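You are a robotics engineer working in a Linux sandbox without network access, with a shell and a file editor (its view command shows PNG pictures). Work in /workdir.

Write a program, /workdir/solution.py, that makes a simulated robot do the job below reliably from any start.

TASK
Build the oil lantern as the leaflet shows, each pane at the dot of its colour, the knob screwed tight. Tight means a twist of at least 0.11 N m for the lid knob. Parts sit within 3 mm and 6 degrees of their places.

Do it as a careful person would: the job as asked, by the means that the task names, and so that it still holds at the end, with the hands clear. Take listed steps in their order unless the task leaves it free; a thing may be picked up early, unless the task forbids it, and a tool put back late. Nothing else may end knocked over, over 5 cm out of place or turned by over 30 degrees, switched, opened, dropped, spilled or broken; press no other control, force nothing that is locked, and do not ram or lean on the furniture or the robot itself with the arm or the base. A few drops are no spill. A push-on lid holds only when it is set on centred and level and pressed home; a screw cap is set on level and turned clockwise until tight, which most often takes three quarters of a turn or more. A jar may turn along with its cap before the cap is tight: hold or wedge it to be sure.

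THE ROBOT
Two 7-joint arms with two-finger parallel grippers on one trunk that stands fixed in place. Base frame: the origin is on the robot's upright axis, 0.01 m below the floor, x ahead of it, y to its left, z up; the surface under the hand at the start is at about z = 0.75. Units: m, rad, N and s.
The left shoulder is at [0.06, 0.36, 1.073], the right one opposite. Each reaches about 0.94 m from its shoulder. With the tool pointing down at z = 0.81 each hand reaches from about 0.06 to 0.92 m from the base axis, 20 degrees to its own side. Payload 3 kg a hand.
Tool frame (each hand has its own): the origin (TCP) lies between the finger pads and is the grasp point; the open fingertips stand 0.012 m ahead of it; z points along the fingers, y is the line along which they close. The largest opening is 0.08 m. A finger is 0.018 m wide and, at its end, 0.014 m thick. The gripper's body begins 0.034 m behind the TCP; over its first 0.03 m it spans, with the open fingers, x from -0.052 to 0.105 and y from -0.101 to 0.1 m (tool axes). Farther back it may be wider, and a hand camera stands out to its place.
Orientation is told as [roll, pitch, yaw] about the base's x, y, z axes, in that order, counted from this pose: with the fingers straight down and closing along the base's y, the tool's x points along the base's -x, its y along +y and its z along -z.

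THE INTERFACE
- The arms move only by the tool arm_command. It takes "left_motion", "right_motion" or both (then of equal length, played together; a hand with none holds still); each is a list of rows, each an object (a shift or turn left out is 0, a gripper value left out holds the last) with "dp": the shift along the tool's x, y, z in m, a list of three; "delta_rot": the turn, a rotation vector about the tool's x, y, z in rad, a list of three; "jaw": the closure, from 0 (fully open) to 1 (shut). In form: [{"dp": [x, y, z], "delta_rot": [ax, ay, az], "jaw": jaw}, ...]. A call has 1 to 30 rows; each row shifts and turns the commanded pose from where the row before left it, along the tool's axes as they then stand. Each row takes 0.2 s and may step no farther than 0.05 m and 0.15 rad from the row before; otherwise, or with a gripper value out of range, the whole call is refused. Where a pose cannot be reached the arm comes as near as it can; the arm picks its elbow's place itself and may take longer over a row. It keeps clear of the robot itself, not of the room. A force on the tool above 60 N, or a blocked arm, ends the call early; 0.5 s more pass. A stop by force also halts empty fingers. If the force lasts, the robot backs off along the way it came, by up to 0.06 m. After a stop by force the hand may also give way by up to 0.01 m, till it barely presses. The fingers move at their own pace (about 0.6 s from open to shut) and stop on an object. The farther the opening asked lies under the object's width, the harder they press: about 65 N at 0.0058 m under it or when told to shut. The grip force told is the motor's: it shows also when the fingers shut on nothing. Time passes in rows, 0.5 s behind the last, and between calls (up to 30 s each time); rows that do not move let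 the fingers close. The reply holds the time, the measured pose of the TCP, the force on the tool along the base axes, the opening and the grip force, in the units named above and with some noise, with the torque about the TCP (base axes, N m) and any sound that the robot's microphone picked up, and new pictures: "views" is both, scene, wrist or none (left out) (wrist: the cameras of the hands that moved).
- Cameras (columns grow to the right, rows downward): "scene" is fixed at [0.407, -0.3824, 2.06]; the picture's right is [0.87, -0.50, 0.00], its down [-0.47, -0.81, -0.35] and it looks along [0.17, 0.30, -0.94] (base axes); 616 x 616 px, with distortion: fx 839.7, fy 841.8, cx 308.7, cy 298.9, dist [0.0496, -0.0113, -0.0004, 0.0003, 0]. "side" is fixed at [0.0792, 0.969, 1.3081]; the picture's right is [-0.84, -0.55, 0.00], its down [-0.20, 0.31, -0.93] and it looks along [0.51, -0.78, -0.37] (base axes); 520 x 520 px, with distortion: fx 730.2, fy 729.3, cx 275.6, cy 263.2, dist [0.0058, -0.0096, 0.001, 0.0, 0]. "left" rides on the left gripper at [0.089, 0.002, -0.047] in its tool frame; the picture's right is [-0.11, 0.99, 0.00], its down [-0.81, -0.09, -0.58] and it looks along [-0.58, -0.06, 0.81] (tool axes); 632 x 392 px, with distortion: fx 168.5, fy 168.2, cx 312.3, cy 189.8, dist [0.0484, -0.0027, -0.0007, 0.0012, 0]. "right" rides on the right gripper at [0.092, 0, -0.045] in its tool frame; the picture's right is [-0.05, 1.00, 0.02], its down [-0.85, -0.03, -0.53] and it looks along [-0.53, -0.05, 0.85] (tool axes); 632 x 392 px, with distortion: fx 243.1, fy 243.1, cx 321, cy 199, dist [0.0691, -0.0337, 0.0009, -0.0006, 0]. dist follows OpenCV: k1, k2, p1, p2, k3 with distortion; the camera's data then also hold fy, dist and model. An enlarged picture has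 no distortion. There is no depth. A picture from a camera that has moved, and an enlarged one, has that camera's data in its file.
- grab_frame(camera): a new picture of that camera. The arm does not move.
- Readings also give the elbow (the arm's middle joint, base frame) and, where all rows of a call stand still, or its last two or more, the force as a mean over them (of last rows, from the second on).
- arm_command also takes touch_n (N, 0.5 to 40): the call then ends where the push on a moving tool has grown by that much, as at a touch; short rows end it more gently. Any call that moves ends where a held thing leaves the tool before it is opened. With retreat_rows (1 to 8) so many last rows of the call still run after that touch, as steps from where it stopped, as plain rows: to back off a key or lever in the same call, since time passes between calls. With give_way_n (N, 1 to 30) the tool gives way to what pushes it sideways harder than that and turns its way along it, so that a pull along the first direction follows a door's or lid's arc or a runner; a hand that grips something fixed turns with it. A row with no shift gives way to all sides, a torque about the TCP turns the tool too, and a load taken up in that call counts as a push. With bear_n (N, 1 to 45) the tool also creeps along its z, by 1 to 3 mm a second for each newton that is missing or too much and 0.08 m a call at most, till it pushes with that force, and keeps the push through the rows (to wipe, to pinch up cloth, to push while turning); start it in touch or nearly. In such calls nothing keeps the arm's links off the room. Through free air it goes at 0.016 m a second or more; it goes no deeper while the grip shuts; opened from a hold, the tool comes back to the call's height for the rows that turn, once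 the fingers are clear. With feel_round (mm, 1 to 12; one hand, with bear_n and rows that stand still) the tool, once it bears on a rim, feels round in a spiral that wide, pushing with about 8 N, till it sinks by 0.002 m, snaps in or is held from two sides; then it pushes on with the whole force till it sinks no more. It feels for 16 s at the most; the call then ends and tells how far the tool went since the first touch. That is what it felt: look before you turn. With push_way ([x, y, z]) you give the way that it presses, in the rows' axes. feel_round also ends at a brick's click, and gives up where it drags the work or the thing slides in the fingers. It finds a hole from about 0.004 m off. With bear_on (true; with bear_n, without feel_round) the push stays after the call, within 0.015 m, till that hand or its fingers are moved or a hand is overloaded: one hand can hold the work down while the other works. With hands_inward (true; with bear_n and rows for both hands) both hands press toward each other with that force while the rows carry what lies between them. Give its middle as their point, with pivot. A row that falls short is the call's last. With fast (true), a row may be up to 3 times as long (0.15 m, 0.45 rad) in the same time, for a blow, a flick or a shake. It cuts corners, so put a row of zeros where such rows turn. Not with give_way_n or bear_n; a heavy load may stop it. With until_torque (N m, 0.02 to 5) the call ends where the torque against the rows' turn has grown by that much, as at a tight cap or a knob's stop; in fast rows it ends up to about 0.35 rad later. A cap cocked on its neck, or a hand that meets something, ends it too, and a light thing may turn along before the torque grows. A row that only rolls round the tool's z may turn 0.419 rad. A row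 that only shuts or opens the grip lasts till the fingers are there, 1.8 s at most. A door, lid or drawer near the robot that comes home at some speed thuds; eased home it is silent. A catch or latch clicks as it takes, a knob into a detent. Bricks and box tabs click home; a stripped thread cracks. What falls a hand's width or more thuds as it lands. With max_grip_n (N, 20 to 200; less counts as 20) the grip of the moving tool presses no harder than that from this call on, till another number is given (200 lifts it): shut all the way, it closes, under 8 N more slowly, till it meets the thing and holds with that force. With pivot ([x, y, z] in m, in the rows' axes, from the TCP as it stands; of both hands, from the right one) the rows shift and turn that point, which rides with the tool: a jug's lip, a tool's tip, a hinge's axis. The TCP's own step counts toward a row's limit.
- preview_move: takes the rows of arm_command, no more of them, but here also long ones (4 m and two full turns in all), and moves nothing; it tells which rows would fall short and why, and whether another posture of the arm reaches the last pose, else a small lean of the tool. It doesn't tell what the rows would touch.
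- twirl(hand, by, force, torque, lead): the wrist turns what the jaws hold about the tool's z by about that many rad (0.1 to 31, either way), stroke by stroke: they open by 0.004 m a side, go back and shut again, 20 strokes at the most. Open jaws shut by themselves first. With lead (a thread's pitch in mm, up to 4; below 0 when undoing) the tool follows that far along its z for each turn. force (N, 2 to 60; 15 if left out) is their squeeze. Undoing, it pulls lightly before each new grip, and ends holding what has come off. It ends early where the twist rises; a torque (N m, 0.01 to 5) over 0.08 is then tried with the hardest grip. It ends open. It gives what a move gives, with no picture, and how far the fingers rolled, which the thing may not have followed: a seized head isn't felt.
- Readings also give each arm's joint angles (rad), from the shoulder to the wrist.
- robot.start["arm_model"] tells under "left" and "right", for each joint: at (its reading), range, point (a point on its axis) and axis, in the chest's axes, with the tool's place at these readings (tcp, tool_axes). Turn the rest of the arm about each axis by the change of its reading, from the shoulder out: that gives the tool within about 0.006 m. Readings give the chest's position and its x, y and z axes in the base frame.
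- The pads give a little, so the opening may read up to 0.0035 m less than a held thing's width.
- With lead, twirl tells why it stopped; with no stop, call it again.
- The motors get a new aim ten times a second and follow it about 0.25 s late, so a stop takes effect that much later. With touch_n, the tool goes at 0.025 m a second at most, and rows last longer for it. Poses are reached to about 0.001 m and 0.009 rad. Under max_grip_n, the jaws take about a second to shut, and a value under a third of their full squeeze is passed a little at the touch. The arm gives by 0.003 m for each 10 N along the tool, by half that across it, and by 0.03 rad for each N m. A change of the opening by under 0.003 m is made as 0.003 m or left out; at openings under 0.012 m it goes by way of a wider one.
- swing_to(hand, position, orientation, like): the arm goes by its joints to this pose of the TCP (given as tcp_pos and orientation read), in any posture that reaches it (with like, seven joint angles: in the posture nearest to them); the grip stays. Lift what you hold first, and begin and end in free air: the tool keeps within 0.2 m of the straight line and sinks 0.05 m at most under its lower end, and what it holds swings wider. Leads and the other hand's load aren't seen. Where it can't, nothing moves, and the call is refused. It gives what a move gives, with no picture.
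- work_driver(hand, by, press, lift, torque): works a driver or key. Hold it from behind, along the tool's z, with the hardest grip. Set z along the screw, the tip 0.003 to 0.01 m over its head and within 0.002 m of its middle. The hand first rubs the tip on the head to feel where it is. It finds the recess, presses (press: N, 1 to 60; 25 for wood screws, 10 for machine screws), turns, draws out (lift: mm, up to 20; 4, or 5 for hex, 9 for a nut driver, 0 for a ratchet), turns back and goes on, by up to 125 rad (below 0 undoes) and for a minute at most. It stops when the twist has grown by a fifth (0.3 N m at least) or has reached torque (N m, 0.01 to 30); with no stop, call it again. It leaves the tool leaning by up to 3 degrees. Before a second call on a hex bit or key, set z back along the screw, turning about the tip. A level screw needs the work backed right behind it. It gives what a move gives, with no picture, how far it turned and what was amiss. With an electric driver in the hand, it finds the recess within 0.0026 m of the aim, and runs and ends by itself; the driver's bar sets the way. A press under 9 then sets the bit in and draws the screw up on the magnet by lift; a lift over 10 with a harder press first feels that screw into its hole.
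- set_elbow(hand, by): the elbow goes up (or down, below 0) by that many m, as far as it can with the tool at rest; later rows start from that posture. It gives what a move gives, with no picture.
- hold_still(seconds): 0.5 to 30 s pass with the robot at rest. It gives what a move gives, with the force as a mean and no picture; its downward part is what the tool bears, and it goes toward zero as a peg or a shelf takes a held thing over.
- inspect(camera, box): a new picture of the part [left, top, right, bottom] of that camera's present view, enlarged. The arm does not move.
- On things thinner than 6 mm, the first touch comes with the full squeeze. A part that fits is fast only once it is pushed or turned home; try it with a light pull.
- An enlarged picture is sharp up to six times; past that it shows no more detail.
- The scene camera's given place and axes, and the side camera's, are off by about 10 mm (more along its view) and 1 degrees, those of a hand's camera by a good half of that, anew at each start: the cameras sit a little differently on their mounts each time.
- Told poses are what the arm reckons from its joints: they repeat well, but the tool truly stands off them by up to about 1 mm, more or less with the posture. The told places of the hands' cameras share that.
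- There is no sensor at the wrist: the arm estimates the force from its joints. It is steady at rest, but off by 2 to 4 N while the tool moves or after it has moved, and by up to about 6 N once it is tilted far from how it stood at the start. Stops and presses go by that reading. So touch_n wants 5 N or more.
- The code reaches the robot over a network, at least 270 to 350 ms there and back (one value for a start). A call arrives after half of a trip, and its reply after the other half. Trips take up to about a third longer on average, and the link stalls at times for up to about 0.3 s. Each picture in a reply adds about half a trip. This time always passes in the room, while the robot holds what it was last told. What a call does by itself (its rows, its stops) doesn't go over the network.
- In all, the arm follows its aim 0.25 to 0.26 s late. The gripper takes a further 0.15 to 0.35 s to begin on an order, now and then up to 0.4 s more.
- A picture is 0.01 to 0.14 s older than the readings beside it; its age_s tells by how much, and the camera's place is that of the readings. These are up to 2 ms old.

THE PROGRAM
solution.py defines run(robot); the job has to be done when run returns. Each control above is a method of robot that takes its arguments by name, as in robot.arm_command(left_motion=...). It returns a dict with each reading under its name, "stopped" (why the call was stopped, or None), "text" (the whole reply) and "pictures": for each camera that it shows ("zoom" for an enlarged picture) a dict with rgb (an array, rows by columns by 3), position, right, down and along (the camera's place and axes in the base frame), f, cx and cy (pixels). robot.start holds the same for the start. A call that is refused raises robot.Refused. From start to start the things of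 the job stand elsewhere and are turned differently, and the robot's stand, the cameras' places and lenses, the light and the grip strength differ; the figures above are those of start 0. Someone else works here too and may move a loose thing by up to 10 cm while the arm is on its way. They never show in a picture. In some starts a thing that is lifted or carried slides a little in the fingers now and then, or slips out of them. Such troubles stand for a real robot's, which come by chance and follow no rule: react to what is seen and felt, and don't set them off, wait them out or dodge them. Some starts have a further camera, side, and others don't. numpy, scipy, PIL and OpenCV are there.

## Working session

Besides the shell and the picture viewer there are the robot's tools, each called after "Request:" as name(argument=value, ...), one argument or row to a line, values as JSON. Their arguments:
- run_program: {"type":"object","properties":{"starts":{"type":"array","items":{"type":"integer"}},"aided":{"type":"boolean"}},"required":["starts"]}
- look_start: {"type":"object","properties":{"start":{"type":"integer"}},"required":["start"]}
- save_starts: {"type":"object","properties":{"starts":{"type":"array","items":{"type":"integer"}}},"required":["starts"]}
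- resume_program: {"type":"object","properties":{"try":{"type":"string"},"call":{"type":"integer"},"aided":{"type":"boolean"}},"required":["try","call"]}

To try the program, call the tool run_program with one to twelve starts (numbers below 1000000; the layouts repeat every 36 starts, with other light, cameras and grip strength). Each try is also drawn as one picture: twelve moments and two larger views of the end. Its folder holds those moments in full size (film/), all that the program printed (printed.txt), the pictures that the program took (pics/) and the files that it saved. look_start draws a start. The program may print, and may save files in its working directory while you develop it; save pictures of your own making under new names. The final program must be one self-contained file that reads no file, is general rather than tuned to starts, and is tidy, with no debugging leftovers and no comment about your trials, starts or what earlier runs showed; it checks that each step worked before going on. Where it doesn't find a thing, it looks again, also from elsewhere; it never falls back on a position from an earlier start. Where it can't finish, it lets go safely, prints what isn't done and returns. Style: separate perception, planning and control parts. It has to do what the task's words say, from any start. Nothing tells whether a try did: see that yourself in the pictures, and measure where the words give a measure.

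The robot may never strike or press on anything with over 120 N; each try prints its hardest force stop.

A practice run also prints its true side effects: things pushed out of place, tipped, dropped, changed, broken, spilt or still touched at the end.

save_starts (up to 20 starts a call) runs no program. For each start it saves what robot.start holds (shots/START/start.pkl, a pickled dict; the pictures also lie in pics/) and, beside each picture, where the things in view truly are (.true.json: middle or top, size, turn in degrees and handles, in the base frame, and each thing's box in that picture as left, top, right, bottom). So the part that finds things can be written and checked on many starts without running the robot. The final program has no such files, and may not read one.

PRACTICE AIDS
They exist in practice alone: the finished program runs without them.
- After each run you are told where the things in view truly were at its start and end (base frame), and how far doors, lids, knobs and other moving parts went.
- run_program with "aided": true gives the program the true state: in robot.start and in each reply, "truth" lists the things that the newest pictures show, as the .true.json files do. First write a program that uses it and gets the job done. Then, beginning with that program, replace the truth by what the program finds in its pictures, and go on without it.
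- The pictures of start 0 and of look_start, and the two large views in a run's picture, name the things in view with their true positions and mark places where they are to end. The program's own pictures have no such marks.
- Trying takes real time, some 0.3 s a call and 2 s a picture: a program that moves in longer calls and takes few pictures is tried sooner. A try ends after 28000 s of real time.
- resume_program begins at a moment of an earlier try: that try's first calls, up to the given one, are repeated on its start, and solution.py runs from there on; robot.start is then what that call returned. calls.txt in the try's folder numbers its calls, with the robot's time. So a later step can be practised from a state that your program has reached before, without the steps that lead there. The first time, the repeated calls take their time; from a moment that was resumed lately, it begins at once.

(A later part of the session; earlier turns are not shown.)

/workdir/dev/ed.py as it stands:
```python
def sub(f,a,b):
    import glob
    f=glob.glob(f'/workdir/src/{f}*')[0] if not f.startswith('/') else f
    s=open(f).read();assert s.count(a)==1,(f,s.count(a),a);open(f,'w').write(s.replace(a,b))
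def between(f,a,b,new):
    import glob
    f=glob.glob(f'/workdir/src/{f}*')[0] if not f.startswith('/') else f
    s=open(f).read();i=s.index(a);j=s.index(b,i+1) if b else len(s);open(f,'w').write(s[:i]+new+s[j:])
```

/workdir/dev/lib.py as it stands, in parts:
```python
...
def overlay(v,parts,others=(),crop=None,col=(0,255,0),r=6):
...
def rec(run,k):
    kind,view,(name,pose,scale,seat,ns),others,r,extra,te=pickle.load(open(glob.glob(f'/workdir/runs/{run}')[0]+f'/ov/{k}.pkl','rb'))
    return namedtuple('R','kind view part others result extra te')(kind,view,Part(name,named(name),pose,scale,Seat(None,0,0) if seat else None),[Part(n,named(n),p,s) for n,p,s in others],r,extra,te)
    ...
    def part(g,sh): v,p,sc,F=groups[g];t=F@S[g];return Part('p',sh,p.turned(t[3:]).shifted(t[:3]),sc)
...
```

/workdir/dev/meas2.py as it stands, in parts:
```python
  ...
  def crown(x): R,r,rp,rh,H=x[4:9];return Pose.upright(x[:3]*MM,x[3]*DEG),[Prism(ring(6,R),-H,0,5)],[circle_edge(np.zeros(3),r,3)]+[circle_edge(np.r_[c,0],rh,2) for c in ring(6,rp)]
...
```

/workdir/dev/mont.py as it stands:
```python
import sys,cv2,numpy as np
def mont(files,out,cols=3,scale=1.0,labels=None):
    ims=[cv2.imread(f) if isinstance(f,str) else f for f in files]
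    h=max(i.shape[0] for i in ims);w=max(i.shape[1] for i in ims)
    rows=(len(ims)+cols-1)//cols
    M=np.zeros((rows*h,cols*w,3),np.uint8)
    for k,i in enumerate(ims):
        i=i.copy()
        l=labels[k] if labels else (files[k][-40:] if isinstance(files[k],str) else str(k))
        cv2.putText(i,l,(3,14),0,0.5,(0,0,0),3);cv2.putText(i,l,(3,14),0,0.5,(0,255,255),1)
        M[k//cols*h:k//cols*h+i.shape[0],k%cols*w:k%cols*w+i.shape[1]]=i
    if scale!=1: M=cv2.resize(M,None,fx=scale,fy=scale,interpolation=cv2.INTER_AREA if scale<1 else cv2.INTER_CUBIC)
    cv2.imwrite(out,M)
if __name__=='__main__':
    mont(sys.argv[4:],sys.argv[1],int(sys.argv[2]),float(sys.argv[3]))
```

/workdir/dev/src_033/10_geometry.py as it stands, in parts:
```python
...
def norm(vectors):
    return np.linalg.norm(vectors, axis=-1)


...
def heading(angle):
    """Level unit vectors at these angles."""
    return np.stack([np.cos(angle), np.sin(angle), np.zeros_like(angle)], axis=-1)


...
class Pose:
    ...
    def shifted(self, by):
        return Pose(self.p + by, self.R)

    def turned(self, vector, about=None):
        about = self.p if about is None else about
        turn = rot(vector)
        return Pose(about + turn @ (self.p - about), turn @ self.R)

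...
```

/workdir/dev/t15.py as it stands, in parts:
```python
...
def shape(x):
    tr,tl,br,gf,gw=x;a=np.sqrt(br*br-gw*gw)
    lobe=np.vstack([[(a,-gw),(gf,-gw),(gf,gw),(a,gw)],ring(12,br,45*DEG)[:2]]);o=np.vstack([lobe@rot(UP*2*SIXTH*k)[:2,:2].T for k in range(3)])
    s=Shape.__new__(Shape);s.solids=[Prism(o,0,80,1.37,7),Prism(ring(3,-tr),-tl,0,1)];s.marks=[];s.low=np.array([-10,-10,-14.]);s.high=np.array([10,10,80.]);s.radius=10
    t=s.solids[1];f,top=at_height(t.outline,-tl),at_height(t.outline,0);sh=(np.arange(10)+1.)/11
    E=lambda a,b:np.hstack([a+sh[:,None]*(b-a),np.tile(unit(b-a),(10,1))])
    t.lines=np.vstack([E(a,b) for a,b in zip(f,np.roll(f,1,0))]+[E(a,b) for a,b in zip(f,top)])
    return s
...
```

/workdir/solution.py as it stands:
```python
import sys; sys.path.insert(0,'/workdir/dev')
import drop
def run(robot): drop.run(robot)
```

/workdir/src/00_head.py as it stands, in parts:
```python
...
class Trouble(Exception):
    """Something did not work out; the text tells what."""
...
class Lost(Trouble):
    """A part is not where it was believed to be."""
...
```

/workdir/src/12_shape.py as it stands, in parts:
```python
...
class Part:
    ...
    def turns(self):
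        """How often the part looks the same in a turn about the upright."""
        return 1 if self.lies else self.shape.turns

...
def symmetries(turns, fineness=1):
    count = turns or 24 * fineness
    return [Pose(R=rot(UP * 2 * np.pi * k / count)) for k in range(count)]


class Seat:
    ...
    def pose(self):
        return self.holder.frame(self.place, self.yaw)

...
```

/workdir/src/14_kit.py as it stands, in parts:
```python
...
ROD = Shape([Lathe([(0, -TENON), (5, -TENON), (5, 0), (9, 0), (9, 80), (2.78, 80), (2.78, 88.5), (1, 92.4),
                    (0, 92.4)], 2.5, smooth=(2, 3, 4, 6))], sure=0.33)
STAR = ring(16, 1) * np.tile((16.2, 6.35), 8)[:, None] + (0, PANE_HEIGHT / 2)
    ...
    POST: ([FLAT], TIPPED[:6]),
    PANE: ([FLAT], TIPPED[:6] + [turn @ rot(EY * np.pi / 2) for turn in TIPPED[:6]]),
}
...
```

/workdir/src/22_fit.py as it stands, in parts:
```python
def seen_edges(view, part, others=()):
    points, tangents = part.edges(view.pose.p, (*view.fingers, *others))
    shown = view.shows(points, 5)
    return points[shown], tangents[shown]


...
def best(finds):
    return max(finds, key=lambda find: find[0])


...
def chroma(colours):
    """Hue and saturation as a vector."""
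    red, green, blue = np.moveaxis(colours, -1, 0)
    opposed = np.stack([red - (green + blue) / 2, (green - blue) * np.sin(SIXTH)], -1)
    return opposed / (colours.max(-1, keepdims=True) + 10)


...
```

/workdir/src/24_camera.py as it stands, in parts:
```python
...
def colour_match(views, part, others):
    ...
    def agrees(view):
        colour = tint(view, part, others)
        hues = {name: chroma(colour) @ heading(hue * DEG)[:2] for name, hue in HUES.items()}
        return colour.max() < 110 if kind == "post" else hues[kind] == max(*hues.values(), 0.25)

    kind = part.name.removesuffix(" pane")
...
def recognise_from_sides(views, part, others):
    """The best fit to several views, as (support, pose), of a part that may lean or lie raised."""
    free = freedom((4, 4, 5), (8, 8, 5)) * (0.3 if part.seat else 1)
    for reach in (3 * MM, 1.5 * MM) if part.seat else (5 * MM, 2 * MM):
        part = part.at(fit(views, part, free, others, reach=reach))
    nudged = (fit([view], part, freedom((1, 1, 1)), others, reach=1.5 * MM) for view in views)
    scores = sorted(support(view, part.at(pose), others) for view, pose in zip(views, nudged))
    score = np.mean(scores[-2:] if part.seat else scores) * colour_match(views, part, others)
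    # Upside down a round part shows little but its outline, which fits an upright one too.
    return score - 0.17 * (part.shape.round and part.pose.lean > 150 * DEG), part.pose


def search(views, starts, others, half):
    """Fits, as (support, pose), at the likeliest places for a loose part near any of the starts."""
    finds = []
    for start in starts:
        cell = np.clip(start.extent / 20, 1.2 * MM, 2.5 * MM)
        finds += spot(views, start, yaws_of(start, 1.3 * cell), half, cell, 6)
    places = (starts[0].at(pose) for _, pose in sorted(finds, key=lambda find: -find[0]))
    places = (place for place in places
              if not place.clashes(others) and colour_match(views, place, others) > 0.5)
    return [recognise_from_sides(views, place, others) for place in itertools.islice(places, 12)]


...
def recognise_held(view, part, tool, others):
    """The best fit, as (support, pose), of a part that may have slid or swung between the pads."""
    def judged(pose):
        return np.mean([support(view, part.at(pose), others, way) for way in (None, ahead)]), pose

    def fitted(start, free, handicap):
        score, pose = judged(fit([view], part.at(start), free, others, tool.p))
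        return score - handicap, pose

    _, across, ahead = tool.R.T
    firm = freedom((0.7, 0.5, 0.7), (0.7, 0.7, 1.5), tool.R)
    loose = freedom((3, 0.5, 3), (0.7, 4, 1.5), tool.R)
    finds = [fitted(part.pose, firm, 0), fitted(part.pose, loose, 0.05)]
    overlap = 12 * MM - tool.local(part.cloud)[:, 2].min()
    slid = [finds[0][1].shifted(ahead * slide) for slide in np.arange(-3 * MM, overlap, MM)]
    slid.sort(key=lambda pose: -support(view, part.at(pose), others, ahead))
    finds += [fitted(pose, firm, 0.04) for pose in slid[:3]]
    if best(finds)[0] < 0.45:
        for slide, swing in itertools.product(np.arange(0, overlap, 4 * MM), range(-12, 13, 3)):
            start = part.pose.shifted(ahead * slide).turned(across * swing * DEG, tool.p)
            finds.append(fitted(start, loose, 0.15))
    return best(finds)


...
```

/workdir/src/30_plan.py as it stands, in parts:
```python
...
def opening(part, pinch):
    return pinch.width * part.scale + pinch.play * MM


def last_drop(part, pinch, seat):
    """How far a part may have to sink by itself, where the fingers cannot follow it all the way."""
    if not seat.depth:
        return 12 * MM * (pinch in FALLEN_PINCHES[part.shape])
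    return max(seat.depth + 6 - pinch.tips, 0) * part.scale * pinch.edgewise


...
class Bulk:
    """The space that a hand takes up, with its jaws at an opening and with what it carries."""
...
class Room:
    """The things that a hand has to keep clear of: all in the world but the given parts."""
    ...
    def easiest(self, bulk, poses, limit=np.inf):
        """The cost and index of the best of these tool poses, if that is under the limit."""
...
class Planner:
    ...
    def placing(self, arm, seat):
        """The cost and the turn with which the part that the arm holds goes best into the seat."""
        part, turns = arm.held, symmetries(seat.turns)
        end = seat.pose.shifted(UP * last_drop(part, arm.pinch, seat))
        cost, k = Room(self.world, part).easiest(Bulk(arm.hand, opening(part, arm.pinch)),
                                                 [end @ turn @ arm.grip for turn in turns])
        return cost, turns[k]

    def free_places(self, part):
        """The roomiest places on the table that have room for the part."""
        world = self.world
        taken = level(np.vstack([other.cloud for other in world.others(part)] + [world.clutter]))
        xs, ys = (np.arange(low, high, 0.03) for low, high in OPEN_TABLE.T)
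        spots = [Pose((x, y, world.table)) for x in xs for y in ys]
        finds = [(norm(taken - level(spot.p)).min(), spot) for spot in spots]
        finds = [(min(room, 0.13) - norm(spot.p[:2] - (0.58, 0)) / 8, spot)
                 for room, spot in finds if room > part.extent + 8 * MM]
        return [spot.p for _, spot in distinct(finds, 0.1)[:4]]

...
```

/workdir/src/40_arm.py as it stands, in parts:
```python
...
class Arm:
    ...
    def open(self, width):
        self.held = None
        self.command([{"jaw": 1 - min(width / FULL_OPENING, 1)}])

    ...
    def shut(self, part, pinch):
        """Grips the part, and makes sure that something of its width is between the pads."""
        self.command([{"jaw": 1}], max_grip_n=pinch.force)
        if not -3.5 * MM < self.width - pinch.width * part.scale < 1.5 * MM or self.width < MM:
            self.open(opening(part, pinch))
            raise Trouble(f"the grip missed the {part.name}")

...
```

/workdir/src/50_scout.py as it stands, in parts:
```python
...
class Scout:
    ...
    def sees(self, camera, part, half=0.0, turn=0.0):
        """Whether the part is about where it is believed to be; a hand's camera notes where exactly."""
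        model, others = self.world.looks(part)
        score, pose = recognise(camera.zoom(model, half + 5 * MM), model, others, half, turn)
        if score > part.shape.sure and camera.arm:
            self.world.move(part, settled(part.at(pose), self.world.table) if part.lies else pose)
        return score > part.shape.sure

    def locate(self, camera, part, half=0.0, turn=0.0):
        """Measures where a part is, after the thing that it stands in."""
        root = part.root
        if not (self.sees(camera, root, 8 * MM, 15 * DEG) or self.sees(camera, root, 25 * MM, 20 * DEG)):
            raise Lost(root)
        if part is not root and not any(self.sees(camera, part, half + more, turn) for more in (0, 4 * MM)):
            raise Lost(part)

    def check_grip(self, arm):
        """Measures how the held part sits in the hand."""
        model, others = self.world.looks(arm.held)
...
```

```bash
cd /workdir && cat src/60_job.py
```

```text
class Builder:
    """Takes the leaflet's steps in their order."""

    TRIES = 8
    # The knob: a stroke's angle, the twist that counts as tight, and the push of each stroke.
    STROKE, TWIST = 4.6, 0.17
    RUNNING, TESTING = [15] * 7, [30, 37, 45]
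    # Tries at a seat: the aim's shift along the tool's x and y (mm), and the push to feel round with.
    PECKING = [(0, 0, 0), (-0.9, 0, 0), (0.6, 0, 0), (-1.7, 0, 8), (-0.5, 0.9, 0), (-0.5, -0.9, 12),
               (-0.5, 0, 25)]
    # The knob's thread may catch at a mere touch; drawing back would then lift the lid.
    FEELING = [(0, 0, 10), (0, 0, 12), (0, 0, 15)]

    def __init__(self, robot):
        self.world = World()
        self.body, self.planner = Body(robot, self.world), Planner(self.world)
        self.scout = Scout(self.body, self.world)
        self.steps, self.lost, self.tight, self.finished = [], None, False, False

    def build(self):
        scout = self.scout
        for action in (scout.survey, scout.map_clutter, scout.name_panes, self.lay_out_steps, self.make_room):
            self.persist(action)
        self.assemble()

    def assemble(self):
        for _ in range(3 * len(self.world.kit)):
            if self.finished:
                return self.body.park()
            self.persist(self.advance)
        raise Trouble("the work does not get on")

    def lay_out_steps(self):
        """Lists for each step its parts, with the seats that each may take."""
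        world, base = self.world, self.world.base
        sockets = [Seat(base, socket, TENON, bearing(socket), 3) for socket in SOCKETS]
        sockets.sort(key=lambda seat: -seat.pose.p[0])
        sides = {f"{colour} pane": Seat(base, (a + b) / 2, POST_HEIGHT + 12, bearing(b - a), 2)
                 for colour, a, b in zip(name_colours(world.dots), SOCKETS, np.roll(SOCKETS, -1, 0))}
        self.steps = [
            {world.dish: [Seat(base, UP * RECESS_FLOOR, BASE_TOP - RECESS_FLOOR)]},
            {world.cup: [Seat(world.dish, UP * 3, 12)]},
            {world.candle: [Seat(world.cup, UP * 2.8, 19.6)]},
            {post: sockets for post in world.posts},
            {pane: [sides[pane.name]] for pane in world.panes},
            {world.crown: [Seat(base, UP * (BASE_TOP + POST_HEIGHT), 12.4, turns=6)]},
            {world.bowl: [Seat(world.crown, UP * -0.4, 10.5)]},
            {world.lid: [Seat(world.bowl, UP * 15.8, 5.8)]},
            {world.knob: [Seat(world.lid, UP * 28, 4.6)]}]

    def undone(self):
        """Step by step, the parts that are not yet in place, each with a free seat."""
        steps = [[(part, self.world.free(seats)[0]) for part, seats in step.items() if part.seat not in seats]
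                 for step in self.steps]
        return [wants for wants in steps if wants]

    def persist(self, action):
        for tries_left in reversed(range(self.TRIES)):
            try:
                self.recover()
                return action()
            except Trouble as trouble:
                if not tries_left:
                    raise
                if isinstance(trouble, Lost):
                    self.lost = trouble.part

    def recover(self):
        """Puts down what a hand still holds, and finds what is lost or missing."""
        for arm in self.body.arms.values():
            if arm.held:
                self.put_down(arm)
        self.scout.survey()
        if self.lost:
            seats = sum((step.get(self.lost, []) for step in self.steps), self.world.slots_for(self.lost))
            self.scout.find_again(self.lost, seats)
            self.lost = None

    @contextmanager
    def attempt(self, pose):
        """Notes the tool pose as one to avoid, should something go wrong there."""
        try:
            yield
        except Trouble:
            self.world.mishaps.append(pose)
            raise

    def make_room(self):
        """Moves the parts away from the base that the growing lantern would hem in."""
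        moves = [(part, seats[k % len(seats)]) for step in self.steps
                 for k, (part, seats) in enumerate(step.items())]
        for k, (part, seat) in enumerate(moves):
            if not part.seat and k > 2:
                plan = self.planner.forethought(part, seat, moves[:k])
                if plan.hand:
                    self.bring([(part, plan.seat)])

    def advance(self):
        """Takes the next step; a part that has fallen over is first stood up, as soon as it can be."""
        if not self.undone():
            return self.true_up() if self.tight else self.tighten()
        wants = self.undone()[0]
        standing = [(part, seat) for part, seat in wants if not part.lies]
        fallen = [part for part, _ in wants if part.lies]
        for part in filter(self.planner.graspable, fallen):
            with suppress(NoWay):
                return self.bring([(part, stand) for stand in self.planner.stands(part)])
        try:
            self.bring(standing)
        except NoWay:
            if not fallen:
                raise
            self.drag(fallen[0])

    def drag(self, part):
        """Draws a fallen part to where a hand gets at it."""
        hand, start, end = self.planner.dragging(part)
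        self.world.mishaps.append(start)
        self.body.go_over(self.body.arms[hand], start, 0)
        self.lost = part
        self.body.arms[hand].wipe(start, end)
        self.world.move(part, part.pose.shifted((end.p - start.p) / 2))

    def bring(self, wants):
        """Brings one of the parts to its seat, or nearer to it."""
        for _ in range(4):
            plan = self.planner.choose(wants)
            arm, part, believed = self.body.arms[plan.hand], plan.part, plan.part.pose
            with self.attempt(believed @ plan.grip):
                self.body.go_over(arm, believed @ plan.grip, opening(part, plan.pinch))
                self.scout.locate(arm.camera, part, 5 * MM, np.pi)
                if norm(part.pose.p - believed.p) < 4 * MM and part.pose.angle_to(believed) < 5 * DEG:
                    self.take(arm, plan)
            if arm.held:
                return self.put(arm, plan.seat)
            wants = [want for want in wants if want[0] is part]
        raise Trouble(f"the {part.name} cannot be measured")

    def take(self, arm, plan):
        part = plan.part
        goal = part.pose @ plan.grip
        clear = 30 * MM if part.lies else part.cloud[:, 2].max() - arm.bulk().lowest(goal) + 6 * MM
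        back = clear * (way_out(goal) if part.lies else UP)
        arm.lower(goal.shifted(back))
        if not self.scout.sees(arm.camera, part, 4 * MM, 5 * DEG):
            raise Lost(part)
        goal = part.pose @ plan.grip
        arm.settle(goal.shifted(back), MM)
        if part.lies:
            arm.dip(goal, deeper=3 * MM * (arm.bulk().lowest(goal) < part.floor + MM))
        else:
            arm.lower(goal)
        arm.hold(part, plan.pinch)
        depth, part.seat = part.seat.depth if part.seat else 0, None
        arm.move(arm.aim.shifted(UP * (depth + 10) * part.scale), step=8 * MM)

    def put(self, arm, seat):
        """Sets the held part into the seat, lets go, and looks whether it sits right."""
        part = arm.held
        cost, turn = self.planner.placing(arm, seat)
        if cost == np.inf:
            raise Trouble(f"the {part.name} cannot be set in as it is held")
        with self.attempt(seat.pose @ turn @ arm.grip):
            self.insert(arm, seat, turn)
            # Round parts go toward the lantern's axis, so that their play does not add up.
            stacked = part.shape.round and part.shape is not KNOB
            inward = level((seat.pose.p + seat.holder.root.pose.p) / 2 - part.pose.p)
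            arm.let_go(opening(part, arm.pinch), inward * stacked)
            self.world.found(part, seat.pose @ turn, seat if seat.holder.shape else None)
            self.scout.locate(arm.camera, part, 0 if part.root is self.world.base else 4 * MM, np.pi)
            if part.seat and not seat.holds(part.pose):
                raise Lost(part)

    def insert(self, arm, seat, turn):
        """Lowers the part into the seat; where it stands on the rim, aims anew, then feels round."""
        def goal(height):
            return (seat.pose @ turn @ arm.grip).shifted(UP * height)

        def look(*search):
            if seat.holder.shape:
                self.scout.locate(arm.camera, seat.holder, *search)
            self.scout.check_grip(arm)

        mouth, end = seat.depth * arm.held.scale, last_drop(arm.held, arm.pinch, seat)
        home = end + (min(0.55 * mouth, 4 * MM) or 4 * MM)
        self.body.go_over(arm, goal(mouth + 35 * MM))
        look(5 * MM, np.pi)
        arm.lower(goal(mouth + 15 * MM))
        for x, y, push in self.FEELING if arm.held.shape is KNOB else self.PECKING:
            look()
            aside = level(arm.aim.R @ (x, y, 0)) * MM
            arm.settle(goal(mouth + 12 * MM).shifted(aside), 0.7 * MM)
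            arm.touch(goal((end if mouth else 0) - 3 * MM).shifted(aside))
            if push and arm.pose.p[2] > goal(home).p[2]:
                arm.feel(push, 2.5 * MM)
            if arm.pose.p[2] < goal(home).p[2]:
                return
            arm.move(Pose(level(arm.aim.p) + UP * max(goal(mouth + 15 * MM).p[2], arm.aim.p[2] + 10 * MM),
                          arm.aim.R), step=8 * MM)
        raise Trouble(f"the {arm.held.name} does not go in")

    def put_down(self, arm):
        rests = self.planner.rests(arm.held)
        if not rests:
            raise Trouble(f"there is no room for the {arm.held.name}")
        self.put(arm, min(rests, key=lambda rest: self.planner.placing(arm, rest)[0]))

    def at_knob(self, arm, start):
        """The tool pose that grips the seated knob, with the last joint at the start angle."""
        pose = tool_pose(self.world.knob.point(UP * (KNOB_PINCH.tips + 1)) + 12 * MM * UP)
        return pose.turned(UP * (start - roll(arm.hand, pose)))

    def over_knob(self, start):
        """Brings the nearer hand over the knob and measures where that is; gives the arm."""
        knob = self.world.knob
        arm = self.body.nearest(knob.pose.p)
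        self.body.go_over(arm, self.at_knob(arm, start), opening(knob, KNOB_PINCH))
        self.scout.locate(arm.camera, self.world.lid, 5 * MM, np.pi)
        self.scout.locate(arm.camera, knob, 2 * MM)
        return arm

    def grip_knob(self, arm, start):
        arm.settle(self.at_knob(arm, start), 0.6 * MM)
        arm.shut(self.world.knob, KNOB_PINCH)

    def tighten(self):
        """Screws the knob down till the twist is enough. Pressing keeps the lid from turning along."""
        def twist(**options):
            return np.mean([arm.wring(0.06, **options) for _ in range(20)])

        world, half = self.world, self.STROKE / 2
        arm = self.over_knob(half)
        for press in self.RUNNING + self.TESTING:
            testing = press in self.TESTING
            self.grip_knob(arm, half)
            with arm.bearing_down(press):
                arm.wring(half if testing else self.STROKE, bear_n=press)
                loaded = testing and twist(bear_n=press)
            arm.open(opening(world.knob, KNOB_PINCH))
            if testing:
                arm.wring(roll(arm.hand, arm.aim))
                self.tight = loaded - twist() > self.TWIST
            arm.wring(roll(arm.hand, arm.aim) - half)
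            arm.aim_anew()
            if self.tight:
                return
            self.scout.sees(arm.camera, world.lid, 4 * MM, np.pi)
            self.scout.sees(arm.camera, world.knob, 2 * MM)
        raise Trouble("the knob does not get tight")

    def true_up(self):
        """Looks whether the top still sits right, and brings it back onto the axis by the knob."""
        world, arm = self.world, self.over_knob(0)
        inward = level(world.base.pose.p - world.knob.pose.p)
        if world.lid.pose.lean > 4 * DEG:
            raise Lost(world.lid)
        self.finished = norm(inward) < 1.8 * MM
        if not self.finished:
            self.grip_knob(arm, 0)
            arm.let_go(opening(world.knob, KNOB_PINCH), inward)

    def give_up(self, reason):
        """Sets down what is held, takes the hands away, and tells what is left to do."""
        for arm in self.body.arms.values():
            with suppress(Trouble):
                if arm.held:
                    self.put_down(arm)
            with suppress(Trouble):
                if arm.held:
                    arm.touch(arm.aim.shifted(UP * (self.world.table - arm.aim.p[2])))
                    arm.open(opening(arm.held, arm.pinch))
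        with suppress(Trouble):
            self.body.park()
        left = [f"setting in the {part.name}" for wants in self.undone() for part, _ in wants]
        left += [] if self.tight else ["tightening the knob"]
        print(f"Stopped: {reason}. Not done: {', '.join(left) if self.steps else 'all of the job'}.")


def run(robot):
    builder = Builder(robot)
    try:
        builder.build()
    except Exception as reason:
        builder.give_up(reason)
```

```bash
cd /workdir && cp -r src dev/src_043 && cat dev/ed.py dev/wrap.py dev/res.sh dev/lib.py && cat dev/t24.py dev/ev.py
```

```text
def sub(f,a,b):
    import glob
    f=glob.glob(f'/workdir/src/{f}*')[0] if not f.startswith('/') else f
    s=open(f).read();assert s.count(a)==1,(f,s.count(a),a);open(f,'w').write(s.replace(a,b))
def between(f,a,b,new):
    import glob
    f=glob.glob(f'/workdir/src/{f}*')[0] if not f.startswith('/') else f
    s=open(f).read();i=s.index(a);j=s.index(b,i+1) if b else len(s);open(f,'w').write(s[:i]+new+s[j:])
"""dev wrapper: logs + overlays + snapshots"""
import sys,os,pickle,time,traceback,glob
sys.path.insert(0,'/workdir/dev')
import lib as L
from lib import np,cv2,MM,DEG
class Log:
    n=0;t=0;truth=[];k=0;robot=None;views=[];sides=[]
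def log(*a): print(f'{Log.n:3d} {Log.t:5.0f}',*a,file=Log.f,flush=True)
class Proxy:
    def __getattr__(s,name):
        if name.startswith('__'): raise AttributeError(name)
        f=getattr(Log.robot,name)
        if name in('start','Refused'): return f
        def g(**k):
            r=f(**k);Log.n+=1;Log.t=r.get('time_s',Log.t)
            if r.get('truth') and r.get('pictures'): Log.truth=r['truth']
            if name not in('inspect','grab_frame'):
                h=k.get('hand') or ('left' if 'left_motion' in k else 'right')
                print(Log.n,h,r.get(h+'_tcp_pos'),r.get(h+'_orientation'),r.get(h+'_joint angles'),r.get(h+'_elbow'),file=open('joints.txt','a'))
                extra=[l.replace("the force on the tool changed by as much as was asked; the commanded pose now lies on the row's line, as far along as the tool got",'touch') for l in r['text'].split('\n') if not l.startswith(('left_','right_','time_s','chest','left joints','right joints','stops so far'))]
                if name=='set_elbow': log('   elbow',r.get(h+'_elbow'))
                elif extra: log('   !',h,r.get(h+'_tcp_pos'),r.get(h+'_ft_force'),r.get(h+'_width'),*extra)
            return r
        return g
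def hook(owner,name,after,before=None):
    f=getattr(owner,name)
    def g(*a,**k):
        if before: before(*a,**k)
        t=time.process_time()
        try: r=f(*a,**k)
        except L.Trouble as e:
            if not hasattr(e,'told'): e.told=1;log('TROUBLE',name,e)
            raise
        Log.dt=time.process_time()-t
        if after: after(r,*a,**k)
        return r
    setattr(owner,name,g)
def terr(part):
    key=part.name if 'pane' in part.name or 'rack' in part.name else {'lid':'pierced','candle':'votive'}.get(part.name,part.name)
    C=[np.array(t['centre']) for t in Log.truth if key in t['name']]
    if not C: return ''
    c=min(C,key=lambda c:L.norm(c-part.middle));return 'true'+str(((part.point((0,0,(part.shape.low[2]+part.shape.high[2])/2))-c)/MM).round(1))
def shown(kind,r,view,part,others,**extra):
    Log.k+=1;p=part.at(r[1])
    log(f'  #{Log.k} {kind} {part.name} {r[0]:.2f} d{((p.pose.p-part.pose.p)/MM).round(1)} r{(L.rotvec(p.pose.R@part.pose.R.T)/DEG).round(1)}',terr(p),f'{Log.dt:.1f}s')
    im=L.overlay(view,[p],others);cv2.putText(im,f'{part.name} {r[0]:.2f}',(5,im.shape[0]-8),0,0.6,(0,255,255),2);cv2.imwrite(f'ov/{Log.k}.jpg',im)
    kept,view.kept=view.kept,{}
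    pickle.dump((kind,view,(part.name,part.pose,part.scale,bool(part.seat),len(part.shape.solids)),[(o.name,o.pose,o.scale) for o in others],r,extra,terr(p)),open(f'ov/{Log.k}.pkl','wb'));view.kept=kept
def install():
    hook(L,'recognise',lambda r,v,p,o,*a:shown('see',r,v,p,o,args=a))
    hook(L,'recognise_held',lambda r,v,p,t,o:shown('held',r,v,p,o,tool=t))
    hook(L.Scout,'sight_base',lambda r,s,c,g,d:shown('gauge '+c.name,(r[1],r[2].pose),r[0],g,()))
    hook(L.Scout,'find_base',lambda r,s:log('BASE',s.world.base.pose.p,round(s.world.base.scale*1e3,4),[round(t['size'][0]/.1418,3) for t in Log.robot.start.get('truth',[]) if 'crown' in t['name']],L.name_colours(s.world.dots),[(c.fix.p/MM,L.rotvec(c.fix.R)/DEG) for c in [a.camera for a in s.body.arms.values()]]))
    hook(L.Scout,'name_panes',lambda r,s:log('PANES',[(p.name,terr(p)) for p in s.world.panes]))
    hook(L.Planner,'choose',lambda p,s,w:log(f'PLAN {p.part.name} {p.hand} cost {p.cost:.1f} w{p.pinch.width} tilt {L.tool_tilt(p.part.pose@p.grip)/DEG:.0f} roll {L.roll(p.hand,p.part.pose@p.grip):.1f} at {p.part.pose.p} -> {p.seat.holder.name} {Log.dt:.1f}s'))
    hook(L.Arm,'settle',lambda r,a,p,w:log('   settle',((a.pose.p-p.p)/MM).round(1),(L.rotvec(a.pose.R@p.R.T)/DEG).round(1)))
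    hook(L.Arm,'touch',lambda r,a,p,*x:log('   touched' if r else '   reached',((a.pose.p-p.p)/MM).round(1),(L.rotvec(a.pose.R@p.R.T)/DEG).round(1)))
    hook(L.Arm,'shut',lambda r,a,p,*x,**k:log('   shut',p.name,(a.width/p.scale).round(1)))
    hook(L.Planner,'dragging',lambda r,s,p:log('NUDGE',p.name,r[0],r[1].p,round(L.tool_tilt(r[1])/DEG),r[2].p,round(r[1].angle_to(r[2]),1),f'{Log.dt:.0f}s'))
    hook(L.Arm,'wipe',lambda r,a,p,s:log('   wiped',a.pose.p))
    def putting(b,a,s): Log.part=a.held
    hook(L.Builder,'put',lambda r,b,a,s:log('PLACED',Log.part.name,((Log.part.pose.p-s.pose.p)/MM).round(1),s.holder.name),putting)
    hook(L.Builder,'give_up',None,lambda b,r:log('SAY give up',traceback.format_exc() if not isinstance(r,L.Trouble) else r))
    def sides(r,vs,p,o):
        Log.sides.append((r,vs,p,o))
    def rounded(r,s,p,seats):
        if Log.sides:
            r_,vs,q,o=max(Log.sides,key=lambda x:x[0][0])
            for v in vs: shown('side',r_,v,q,o)
        log('ROUND',p.name,r,bool(p.seat),p.pose.p,round(p.pose.lean/DEG),[round(float(x[0][0]),2) for x in Log.sides],f'{Log.dt:.0f}s');Log.sides.clear()
    hook(L,'recognise_from_sides',sides);hook(L.Scout,'look_round',rounded)
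    def clut(r,v,t,k):
        Log.k+=1;im=v.rgb[...,::-1].copy()
        for u in v.project(r): cv2.circle(im,tuple(int(a) for a in u),1,(255,0,255),-1)
        cv2.imwrite(f'ov/{Log.k}.jpg',im);log(f'  #{Log.k} clutter',len(r))
    hook(L,'find_clutter',clut)
    hook(L.Arm,'wring',lambda r,a,ang,**k:log('   wring',round(ang,1),k,a.pose.p,r) if abs(ang)>.1 else print(r,end=' ',file=Log.f))
    def snap(b,*a): pickle.dump((b,Log.k),open(f'snap/{Log.n}.pkl','wb'));log('---')
    hook(L.Builder,'recover',None,snap);hook(L.Builder,'advance',None)
def named(name):
    return getattr(L,(name if 'rack' in name else name.split()[-1]).upper().replace(' ','_'))
class OldPinch:
    def __new__(c,*a): return L.Pinch(*a[:len(L.Pinch._fields)])
class Old(pickle.Unpickler):
    def find_class(s,m,n): return OldPinch if n=='Pinch' else super().find_class(m,n)
def load(path):
    b,k=Old(open(path,'rb')).load()
    for a in b.body.arms.values():
        if not hasattr(a,'joints'): a.joints=np.zeros(7);a.easy_joints=[0,0,0,2.1,0,1,0]
    if not hasattr(b.scout,'doubted'): b.scout.doubted=set()
    for p in b.world.kit+[b.world.leaflet]: p.shape=named(p.name)
    return b,k
def run(robot,resume=None,job=None):
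    Log.robot=robot;Log.f=open('log.txt','w');os.makedirs('ov',exist_ok=True);os.makedirs('snap',exist_ok=True);install();t=time.time()
    try:
        if resume:
            b,Log.k=load(f'/workdir/runs/{resume[0]}/snap/{resume[1]}.pkl');Log.n=resume[1]
            (job or L.Builder.assemble)(b)
        elif job: job(L.Builder(Proxy()))
        else: L.run(Proxy())
        log('END')
    except Exception: log(traceback.format_exc())
    log('real',round(time.time()-t),'cpu',round(time.process_time()));print(' '*3000)
# res.sh [run call]...   (resume point chosen by start number)
python - "$@" <<'F'
import sys
a=sys.argv[1:];R={r.split('start')[1]:(r,int(c)) for r,c in zip(a[::2],a[1::2])}
open('/workdir/solution.py','w').write(f"""import sys,os; sys.path.insert(0,'/workdir/dev')
import wrap
def run(robot): wrap.run(robot,resume={R}.get(os.getcwd().split('start')[-1]))
""")
F
import sys,pickle,glob,time,json; sys.path.insert(0,'/workdir/dev')
for f in sorted(glob.glob('/workdir/src/*.py')): exec(compile(open(f).read(),f,'exec'))
from mont import mont
np.set_printoptions(precision=3,suppress=True,linewidth=170)
def overlay(v,parts,others=(),crop=None,col=(0,255,0),r=6):
    im=v.rgb[...,::-1].copy();U=[]
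    for p in parts:
        U.append(v.project(seen_edges(v,p,others)[0]))
    U=np.vstack(U) if U else np.zeros((0,2))
    if crop and len(U):
        c=(U.min(0)+U.max(0))/2;h=np.ptp(U,axis=0).max()*0.65;k=crop/2/h
        A=np.array([[k,0,crop/2-k*c[0]],[0,k,crop/2-k*c[1]]]);im=cv2.warpAffine(im,A,(crop,crop),flags=cv2.INTER_CUBIC);U=U@A[:,:2].T+A[:,2]
    for u in U: cv2.circle(im,tuple(int(a) for a in np.round(u*8)),r,col,-1,cv2.LINE_AA,3)
    return im
def shot(s):
    S=pickle.load(open(f'/workdir/shots/{s}/start.pkl','rb'))
    T=json.load(open(glob.glob(f'/workdir/shots/{s}/pics/*scene.true.json')[0]))
    return S,(T if isinstance(T,list) else T.get('things',T))
SHOTS=list(range(20))+[36,40,72]
def load4(path):
    C={h:Pose(*c) for h,c in pickle.load(open('/workdir/dev/cal4.pkl','rb')).items()};V={}
    for n,k,r,t in pickle.load(open(path,'rb')):
        if n in('inspect','grab_frame'):
            p=list(r['pictures'].values())[0];v=View(p,camera_pose(p)@C.get(k['camera'],Pose()));v.truth=r.get('truth');v.camera=k['camera'];V.setdefault(t,[]).append(v)
    return V
def genfit(views,model,x0,sig,Ls=(4,3,2,1.5,1,0.7,0.5,0.5),others=()):
    """model(x)->Part"""
    x0=np.array(x0,float)+np.random.default_rng(0).random(len(x0))*0.01;x=x0.copy();sig=np.array(sig,float)
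    def pts(p,v):
        E=p.shape.edges(p.pose.local(v.pose.p)/p.scale);return p.point(E[:,:3]),E[:,3:]@p.pose.R.T
    for L in Ls:
        J=[];r=[];p=model(x);Q=[model(x+1e-5*e) for e in np.eye(len(x))]
        for v in views:
            P,T=pts(p,v);n,off=edge_offsets(v,P,T,L*MM);ok=np.isfinite(off)&v.shows(P,5)
            for o in (p,*others,*v.fingers): ok&=~o.hides(P,v.pose.p)
            J.append(np.array([((pts(q,v)[0]-P)*n).sum(1)/1e-5 for q in Q]).T[ok]/MM);r.append(off[ok]/MM)
        J=np.vstack(J);r=np.concatenate(r);dx=np.zeros(len(x))
        for s in np.geomspace(L/2,max(L/8,0.12),8):
            w=1/(1+((r-J@dx)/s)**2)**2/0.3**2
            dx=np.linalg.solve(J.T@(J*w[:,None])+np.diag(1/sig**2),J.T@(w*r)-(x-x0)/sig**2)
        x+=dx
    print(x,'n',len(r),'med',np.median(abs(r)).round(3),'support',[round(support(v,model(x),others),2) for v in views]);return model(x)
def tri(vs,px):
    A=0;b=0
    for v,u in zip(vs,px):
        d=v.rays([u])[0];M=np.eye(3)-np.outer(d,d);A=A+M;b=b+M@v.pose.p
    return np.linalg.solve(A,b)/MM
def named(name): return globals()[(name if 'rack' in name else name.split()[-1]).upper().replace(' ','_')]
def rec(run,k):
    kind,view,(name,pose,scale,seat,ns),others,r,extra,te=pickle.load(open(glob.glob(f'/workdir/runs/{run}')[0]+f'/ov/{k}.pkl','rb'))
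    return namedtuple('R','kind view part others result extra te')(kind,view,Part(name,named(name),pose,scale,Seat(None,0,0) if seat else None),[Part(n,named(n),p,s) for n,p,s in others],r,extra,te)
def bundle(groups,shape,x0,sig,Ls=(2,1.5,1,0.7,0.5,0.5,0.4)):
    """groups: (views, pose, scale, freedom) ; shape(x)->Shape"""
    x0=np.array(x0,float)+np.random.default_rng(0).random(len(x0))*0.01;x=x0.copy();n=len(x);G=len(groups);S=np.zeros((G,6));sig=np.r_[sig,np.ones(6*G)]
    def part(g,sh): v,p,sc,F=groups[g];t=F@S[g];return Part('p',sh,p.turned(t[3:]).shifted(t[:3]),sc)
    def pts(p,v):
        E=p.shape.edges(p.pose.local(v.pose.p)/p.scale);return p.point(E[:,:3]),E[:,3:]@p.pose.R.T
    for L in Ls:
        J=[];r=[];sh=shape(x);Q=[shape(x+1e-5*e) for e in np.eye(n)]
        for g in range(G):
            p=part(g,sh)
            for v in groups[g][0]:
                P,T=pts(p,v);a,off=edge_offsets(v,P,T,L*MM);ok=np.isfinite(off)&v.shows(P,5)
                for o in (p,*v.fingers,*getattr(v,'others',())): ok&=~o.hides(P,v.pose.p)
                j=np.zeros((len(P),n+6*G));j[:,:n]=np.array([((pts(part(g,q),v)[0]-P)*a).sum(1)/1e-5 for q in Q]).T
                j[:,n+6*g:n+6*g+6]=np.c_[a,np.cross(P-p.pose.p,a)]@groups[g][3];J.append(j[ok]/MM);r.append(off[ok]/MM)
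        J=np.vstack(J);r=np.concatenate(r);dx=np.zeros(n+6*G)
        for s in np.geomspace(L/2,max(L/6,0.15),8):
            w=1/(1+((r-J@dx)/s)**2)**2/0.4**2
            dx=np.linalg.solve(J.T@(J*w[:,None])+np.diag(1/sig**2),J.T@(w*r)-np.r_[x-x0,S.ravel()]/sig**2)
        x+=dx[:n];S+=dx[n:].reshape(G,6)
    P=[part(g,shape(x)) for g in range(G)]
    print(x.round(2),'med',np.median(abs(r)).round(3),'support',[float(round(support(v,p,getattr(v,'others',())),2)) for g,p in zip(groups,P) for v in g[0]],[((g[3]@s)[:3]/MM).round(1).tolist() for g,s in zip(groups,S)])
    return [overlay(v,[p],getattr(v,'others',()),crop=420) for g,p in zip(groups,P) for v in g[0]]
from lib import *
import re,collections
R=collections.defaultdict(list)
for d in sorted(glob.glob('/workdir/runs/036*')+glob.glob('/workdir/runs/030*')):
    M=re.findall(r'#(\d+) side (\w+ pane|post) ([\d.]+)',open(d+'/log.txt').read());G=[]
    for k,n,s in M:
        if G and G[-1][1:]==[n,s] and int(k)==G[-1][0][-1]+1: G[-1][0].append(int(k))
        else: G.append([[int(k)],n,s])
    for ks,n,s in G:
        if float(s)<0.38: continue
        rs=[rec(d[14:],k) for k in ks];e=norm(np.array(re.findall(r'-?[\d.]+(?:e[-+]\d+)?',rs[0].te[4:]),float)) if rs[0].te else 99
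        C=np.array([tint(r.view,r.part.at(r.result[1]),r.others) for r in rs]);c=np.median(C,0)
        R[n,e<8].append(f'{s}:{np.sort(C.max(1)).round().astype(int)}'.replace('  ',' ') if n=='post' else f'{s}:{bearing(chroma(c))/DEG%360:.0f}/{norm(chroma(c)):.2f}')
for k in sorted(R): print(k[0],bool(k[1]),*R[k][:22])
"""compact event list of runs with drops"""
import sys,glob,re
for d in sorted(glob.glob(f'/workdir/runs/{sys.argv[1]}*'),key=lambda d:int(d.split('start')[1])):
    o=[];last=None
    for l in open(d+'/log.txt'):
        w=l.split();t=None
        if 'DROP' in l: t=f'\n  {w[0]} DROP '+' '.join(w[5:])
        elif 'TROUBLE' in l: t='<'+' '.join(w[4:]).replace('the ','').replace(' is not where it was',' lost')+'>'
        elif 'ROUND' in l:
            m=re.search(r'(True|False) (True|False) \[(.*?)\] (\d+)',l);t='R:'+('seat' if m[2]=='True' else m[4]+'@'+m[3].split()[2][2:] if m[1]=='True' else 'no')
        elif 'PLACED' in l: t='>'+w[-1]
        elif 'NUDGE' in l: t='nudge'
        elif ' real ' in l or 'Error' in l: t=l[-100:].strip()
        if t and (t!=last or t[0]=='>'): o.append((w[0]+t if t[0]=='<' else t))
        last=t or last
    print(d[14:],re.sub(r'(>base ?)+',lambda m:'+'*m[0].count('>')+' ',' '.join(o))[:int(sys.argv[2]) if len(sys.argv)>2 else 1500])
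```

```bash
cd /workdir/dev && cat > e44.py <<'E'
from ed import *
sub('50','''        root = part.root
        if not (self.sees(camera, root, 8 * MM, 15 * DEG) or self.sees(camera, root, 25 * MM, 20 * DEG)):
            raise Lost(root)
        if part is not root and not any(self.sees(camera, part, half + more, turn) for more in (0, 4 * MM)):
            raise Lost(part)
''','''        root = part.root
        rooted = self.sees(camera, root, 8 * MM, 15 * DEG) or self.sees(camera, root, 25 * MM, 20 * DEG)
        covered = root is not part and root is self.world.crown.root
        if not (rooted or covered):
            raise Lost(root)
        if part is not root and not any(self.sees(camera, part, half + more, turn) for more in (0, 4 * MM)):
            raise Lost(part if rooted else root)
''')
sub('50','''Measures where a part is, after the thing that it stands in."""''','''Measures where a part is, after the thing that it stands in, unless the crown hides that."""''')
between('30','''        part, turns = arm.held, symmetries(seat.turns)''','''    def free_places''','''        part, turns, room = arm.held, symmetries(seat.turns), Room(self.world, arm.held)
        for slack in (0, 2.5 * MM):
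            end = seat.pose.shifted(UP * (last_drop(part, arm.pinch, seat) + slack))
            cost, k = room.easiest(Bulk(arm.hand, opening(part, arm.pinch) - 2 * slack),
                                   [end @ turn @ arm.grip for turn in turns])
            if cost < np.inf:
                break
        return cost, turns[k]

''')
sub('40','''            raise Trouble(f"the grip missed the {part.name}")''','''            raise Lost(part)''')
sub('24','''        hues = {name: chroma(colour) @ heading(hue * DEG)[:2] for name, hue in HUES.items()}
        return colour.max() < 110 if kind == "post" else hues[kind] == max(*hues.values(), 0.25)
''','''        if kind == "post":
            return colour.max() < 110
        return chroma(colour) @ heading(HUES[kind] * DEG)[:2] > max(0.88 * norm(chroma(colour)), 0.25)
''')
E
python e44.py
cat > t30.py <<'E'
from lib import *
import re
ims=[]
for d in sorted(glob.glob('/workdir/runs/0[34]*')):
    try: M=re.findall(r'#(\d+) side (dish|cup|candle|bowl|lid|knob) ([\d.]+)',open(d+'/log.txt').read())
    except: continue
    G=[]
    for k,n,s in M:
        if G and G[-1][1:]==[n,s] and int(k)==G[-1][0][-1]+1: G[-1][0].append(int(k))
        else: G.append([[int(k)],n,s])
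    for ks,n,s in G:
        if float(s)<0.4: continue
        try: rs=[rec(d[14:],k) for k in ks]
        except Exception as e: continue
        p=rs[0].part.at(rs[0].result[1])
        if p.seat or 20*DEG<p.pose.lean<160*DEG: continue
        p.shape=ASTRAY.get(p.shape,p.shape);V=[r.view for r in rs];o=rs[0].others
        ends=sorted([p.pose,p.pose.turned(np.pi*p.pose.R[:,0],p.middle)],key=lambda e:e.lean);out=[]
        for e in ends:
            sc,q=recognise_from_sides(V,p.at(e),o);sc+=0.17*(q.lean>150*DEG)
            out.append((round(sc,2),sum(len(seen_edges(v,p.at(q),o)[0]) for v in V)//len(V)))
        print(len(ims),d[14:],n,*[f'{a} x{b}' for a,b in out],sep='\t')
        im=overlay(V[0],[p],o,crop=150,r=1);cv2.putText(im,str(len(ims)),(3,18),0,.6,(0,255,255),2);ims.append(im)
while len(ims)%10: ims.append(0*ims[0])
cv2.imwrite('/tmp/a.png',np.vstack([np.hstack(ims[k:k+10]) for k in range(0,len(ims),10)]))
E
python t30.py
```

```text
0	030_start1	candle	0.33 x66	0.38 x45
1	030_start14	candle	0.67 x109	0.82 x83
2	030_start15	cup	0.81 x164	0.51 x47
3	030_start17	candle	0.77 x109	0.95 x84
4	030_start18	knob	0.78 x76	0.71 x136
5	030_start18	knob	0.85 x76	0.73 x136
6	030_start3	cup	0.45 x162	0.78 x70
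7	031_start0	bowl	0.78 x159	0.4 x145
8	031_start17	cup	0.83 x165	0.93 x71
9	031_start18	dish	0.78 x192	0.44 x75
10	031_start18	lid	0.72 x161	0.26 x201
11	035_start54	bowl	0.81 x167	0.38 x145
12	036_start73	cup	0.82 x164	0.86 x71
13	036_start73	bowl	0.76 x164	0.4 x144
14	036_start73	lid	0.82 x238	0.23 x222
15	036_start74	knob	0.93 x76	0.45 x136
16	036_start74	dish	0.86 x190	0.63 x73
17	036_start74	cup	0.88 x164	0.84 x71
18	036_start75	dish	0.85 x192	0.6 x75
19	036_start75	bowl	0.81 x158	0.42 x144
20	036_start75	knob	0.88 x76	0.41 x136
21	036_start77	dish	0.4 x175	0.84 x68
22	036_start77	lid	0.89 x238	0.24 x223
23	036_start79	dish	0.81 x192	0.82 x75
24	036_start79	cup	0.87 x164	0.61 x71
25	036_start79	bowl	0.75 x157	0.43 x141
26	036_start80	cup	0.86 x165	0.55 x71
27	036_start80	lid	0.88 x239	0.25 x224
28	043_start76	dish	0.83 x191	0.64 x75
29	043_start76	candle	0.82 x109	0.93 x83
30	043_start81	dish	0.81 x192	0.61 x74
31	043_start82	knob	0.8 x76	0.82 x136
32	043_start84	dish	0.4 x192	0.78 x75
33	043_start84	dish	0.84 x192	0.83 x75
34	043_start85	dish	0.87 x192	0.86 x75
35	043_start85	bowl	0.79 x162	0.44 x144
36	043_start86	cup	0.89 x165	0.93 x71
37	043_start86	bowl	0.78 x157	0.42 x144
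38	043_start86	knob	0.95 x76	0.89 x136
39	043_start86	knob	0.95 x76	0.92 x136
```

View /tmp/a.png

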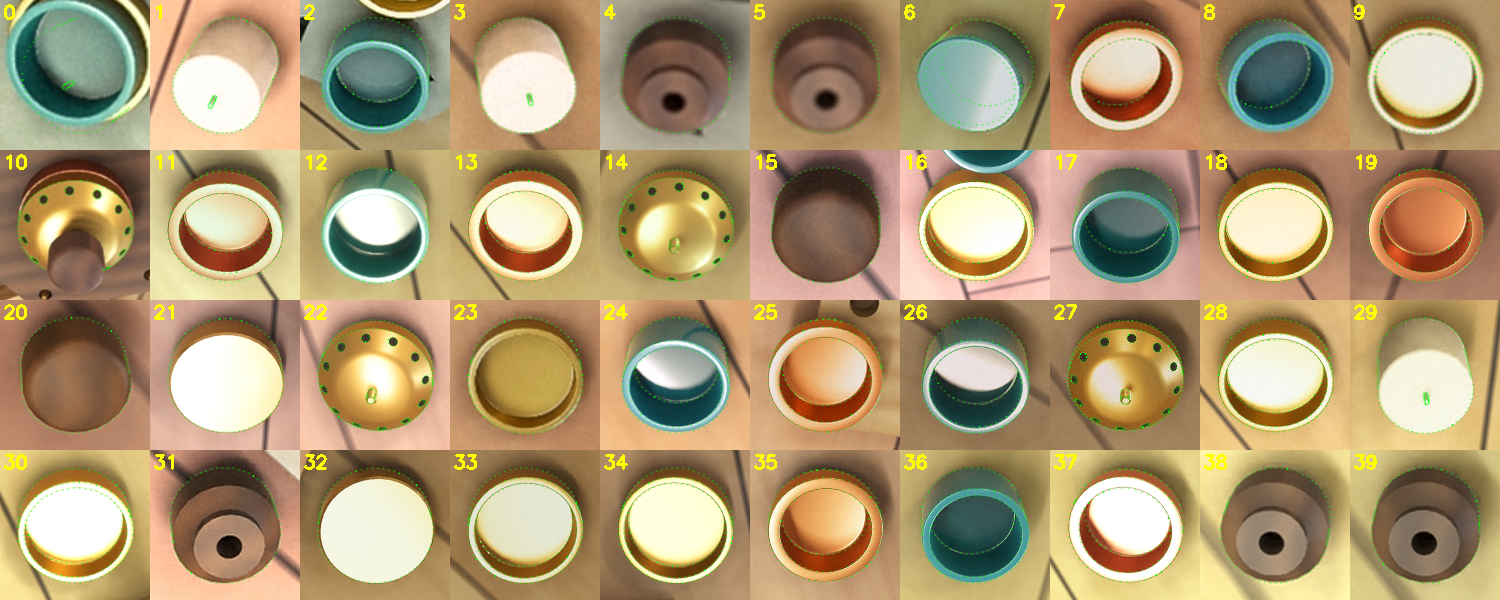

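```bash
cd /workdir/dev && cat > e45.py <<'E'
from ed import *
between('24','''    # Upside down a round part shows''','''

def search''','''    # With its plain end up a round part shows little but its outline, which fits either end.
    plain = part.shape.round and part.pose.R[2, 2] * (1 if part.shape is KNOB else -1) > 0.87
    return score - 0.19 * (plain and not part.seat), part.pose
''')
sub('14','''2.5, smooth=(2, 3, 4, 6))], sure=0.33)''','''2.5, smooth=(2, 3, 4, 6))], sure=0.29)''')
sub('14','''    PANE: ([FLAT], TIPPED[:6] + [turn @ rot(EY * np.pi / 2) for turn in TIPPED[:6]]),''',
'''    PANE: ([FLAT], [turn @ rot(EY * spin * DEG) for turn in TIPPED[:6] for spin in (0, 90)]
           + [rot(EY * spin * DEG) for spin in range(15, 90, 15)]),''')
sub('24','''    if best(finds)[0] < 0.45:
        for slide''','''    if best(finds)[0] < 0.45 and part.shape is not ROD:
        for slide''')
E
python e45.py && python -c "import lib" && bash res.sh && cat ../solution.py; du -sh /workdir/runs; df -h /workdir | tail -1; grep -n "#17[5-9]\|#18[0-3]" /workdir/runs/043_start84/log.txt | cut -c1-150
```

```text
import sys,os; sys.path.insert(0,'/workdir/dev')
import wrap
def run(robot): wrap.run(robot,resume={}.get(os.getcwd().split('start')[-1]))
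25G	/workdir/runs
/dev/vda        252G   27G   55G  33% /
363:473  1064   #175 see post 0.71 d[ 0.6 -0.  -0.3] r[ 0.1 -0.7  0.3] true[-0.7 -0.5  0.5] 0.0s
367:475  1074   #176 see pane rack 0.48 d[ 1.  -0.8  0.1] r[-0.  0. -0.]  0.2s
368:476  1074   #177 see green pane 0.86 d[-0.1 -0.1 -0. ] r[-0.2  0.  -0.1] true[ 0.5 -0.9 -0.3] 0.4s
370:478  1078   #178 see green pane 0.81 d[ 0.6 -0.7 -0. ] r[-0.1 -0.1 -0.1] true[ 1.  -1.5 -0.3] 0.1s
374:484  1089   #179 see base 0.86 d[-0.1 -0.1  0. ] r[-0.   0.   0.1]  0.1s
375:485  1089   #180 held green pane 0.70 d[ 0.7 -0.1 -0. ] r[-0.1 -0.4  0.4] true[-0.  -1.7 -0.1] 0.2s
377:487  1093   #181 see base 0.85 d[-0.1 -0.   0.1] r[ 0.  0. -0.]  0.1s
378:488  1093   #182 held green pane 0.70 d[0.2 0.4 0. ] r[ 0.1 -0.1  0.2] true[ 0.3 -1.1 -0. ] 0.2s
383:497  1112   #183 see base 0.87 d[ 0.2 -0.   0. ] r[-0.  0.  0.]  0.1s
```

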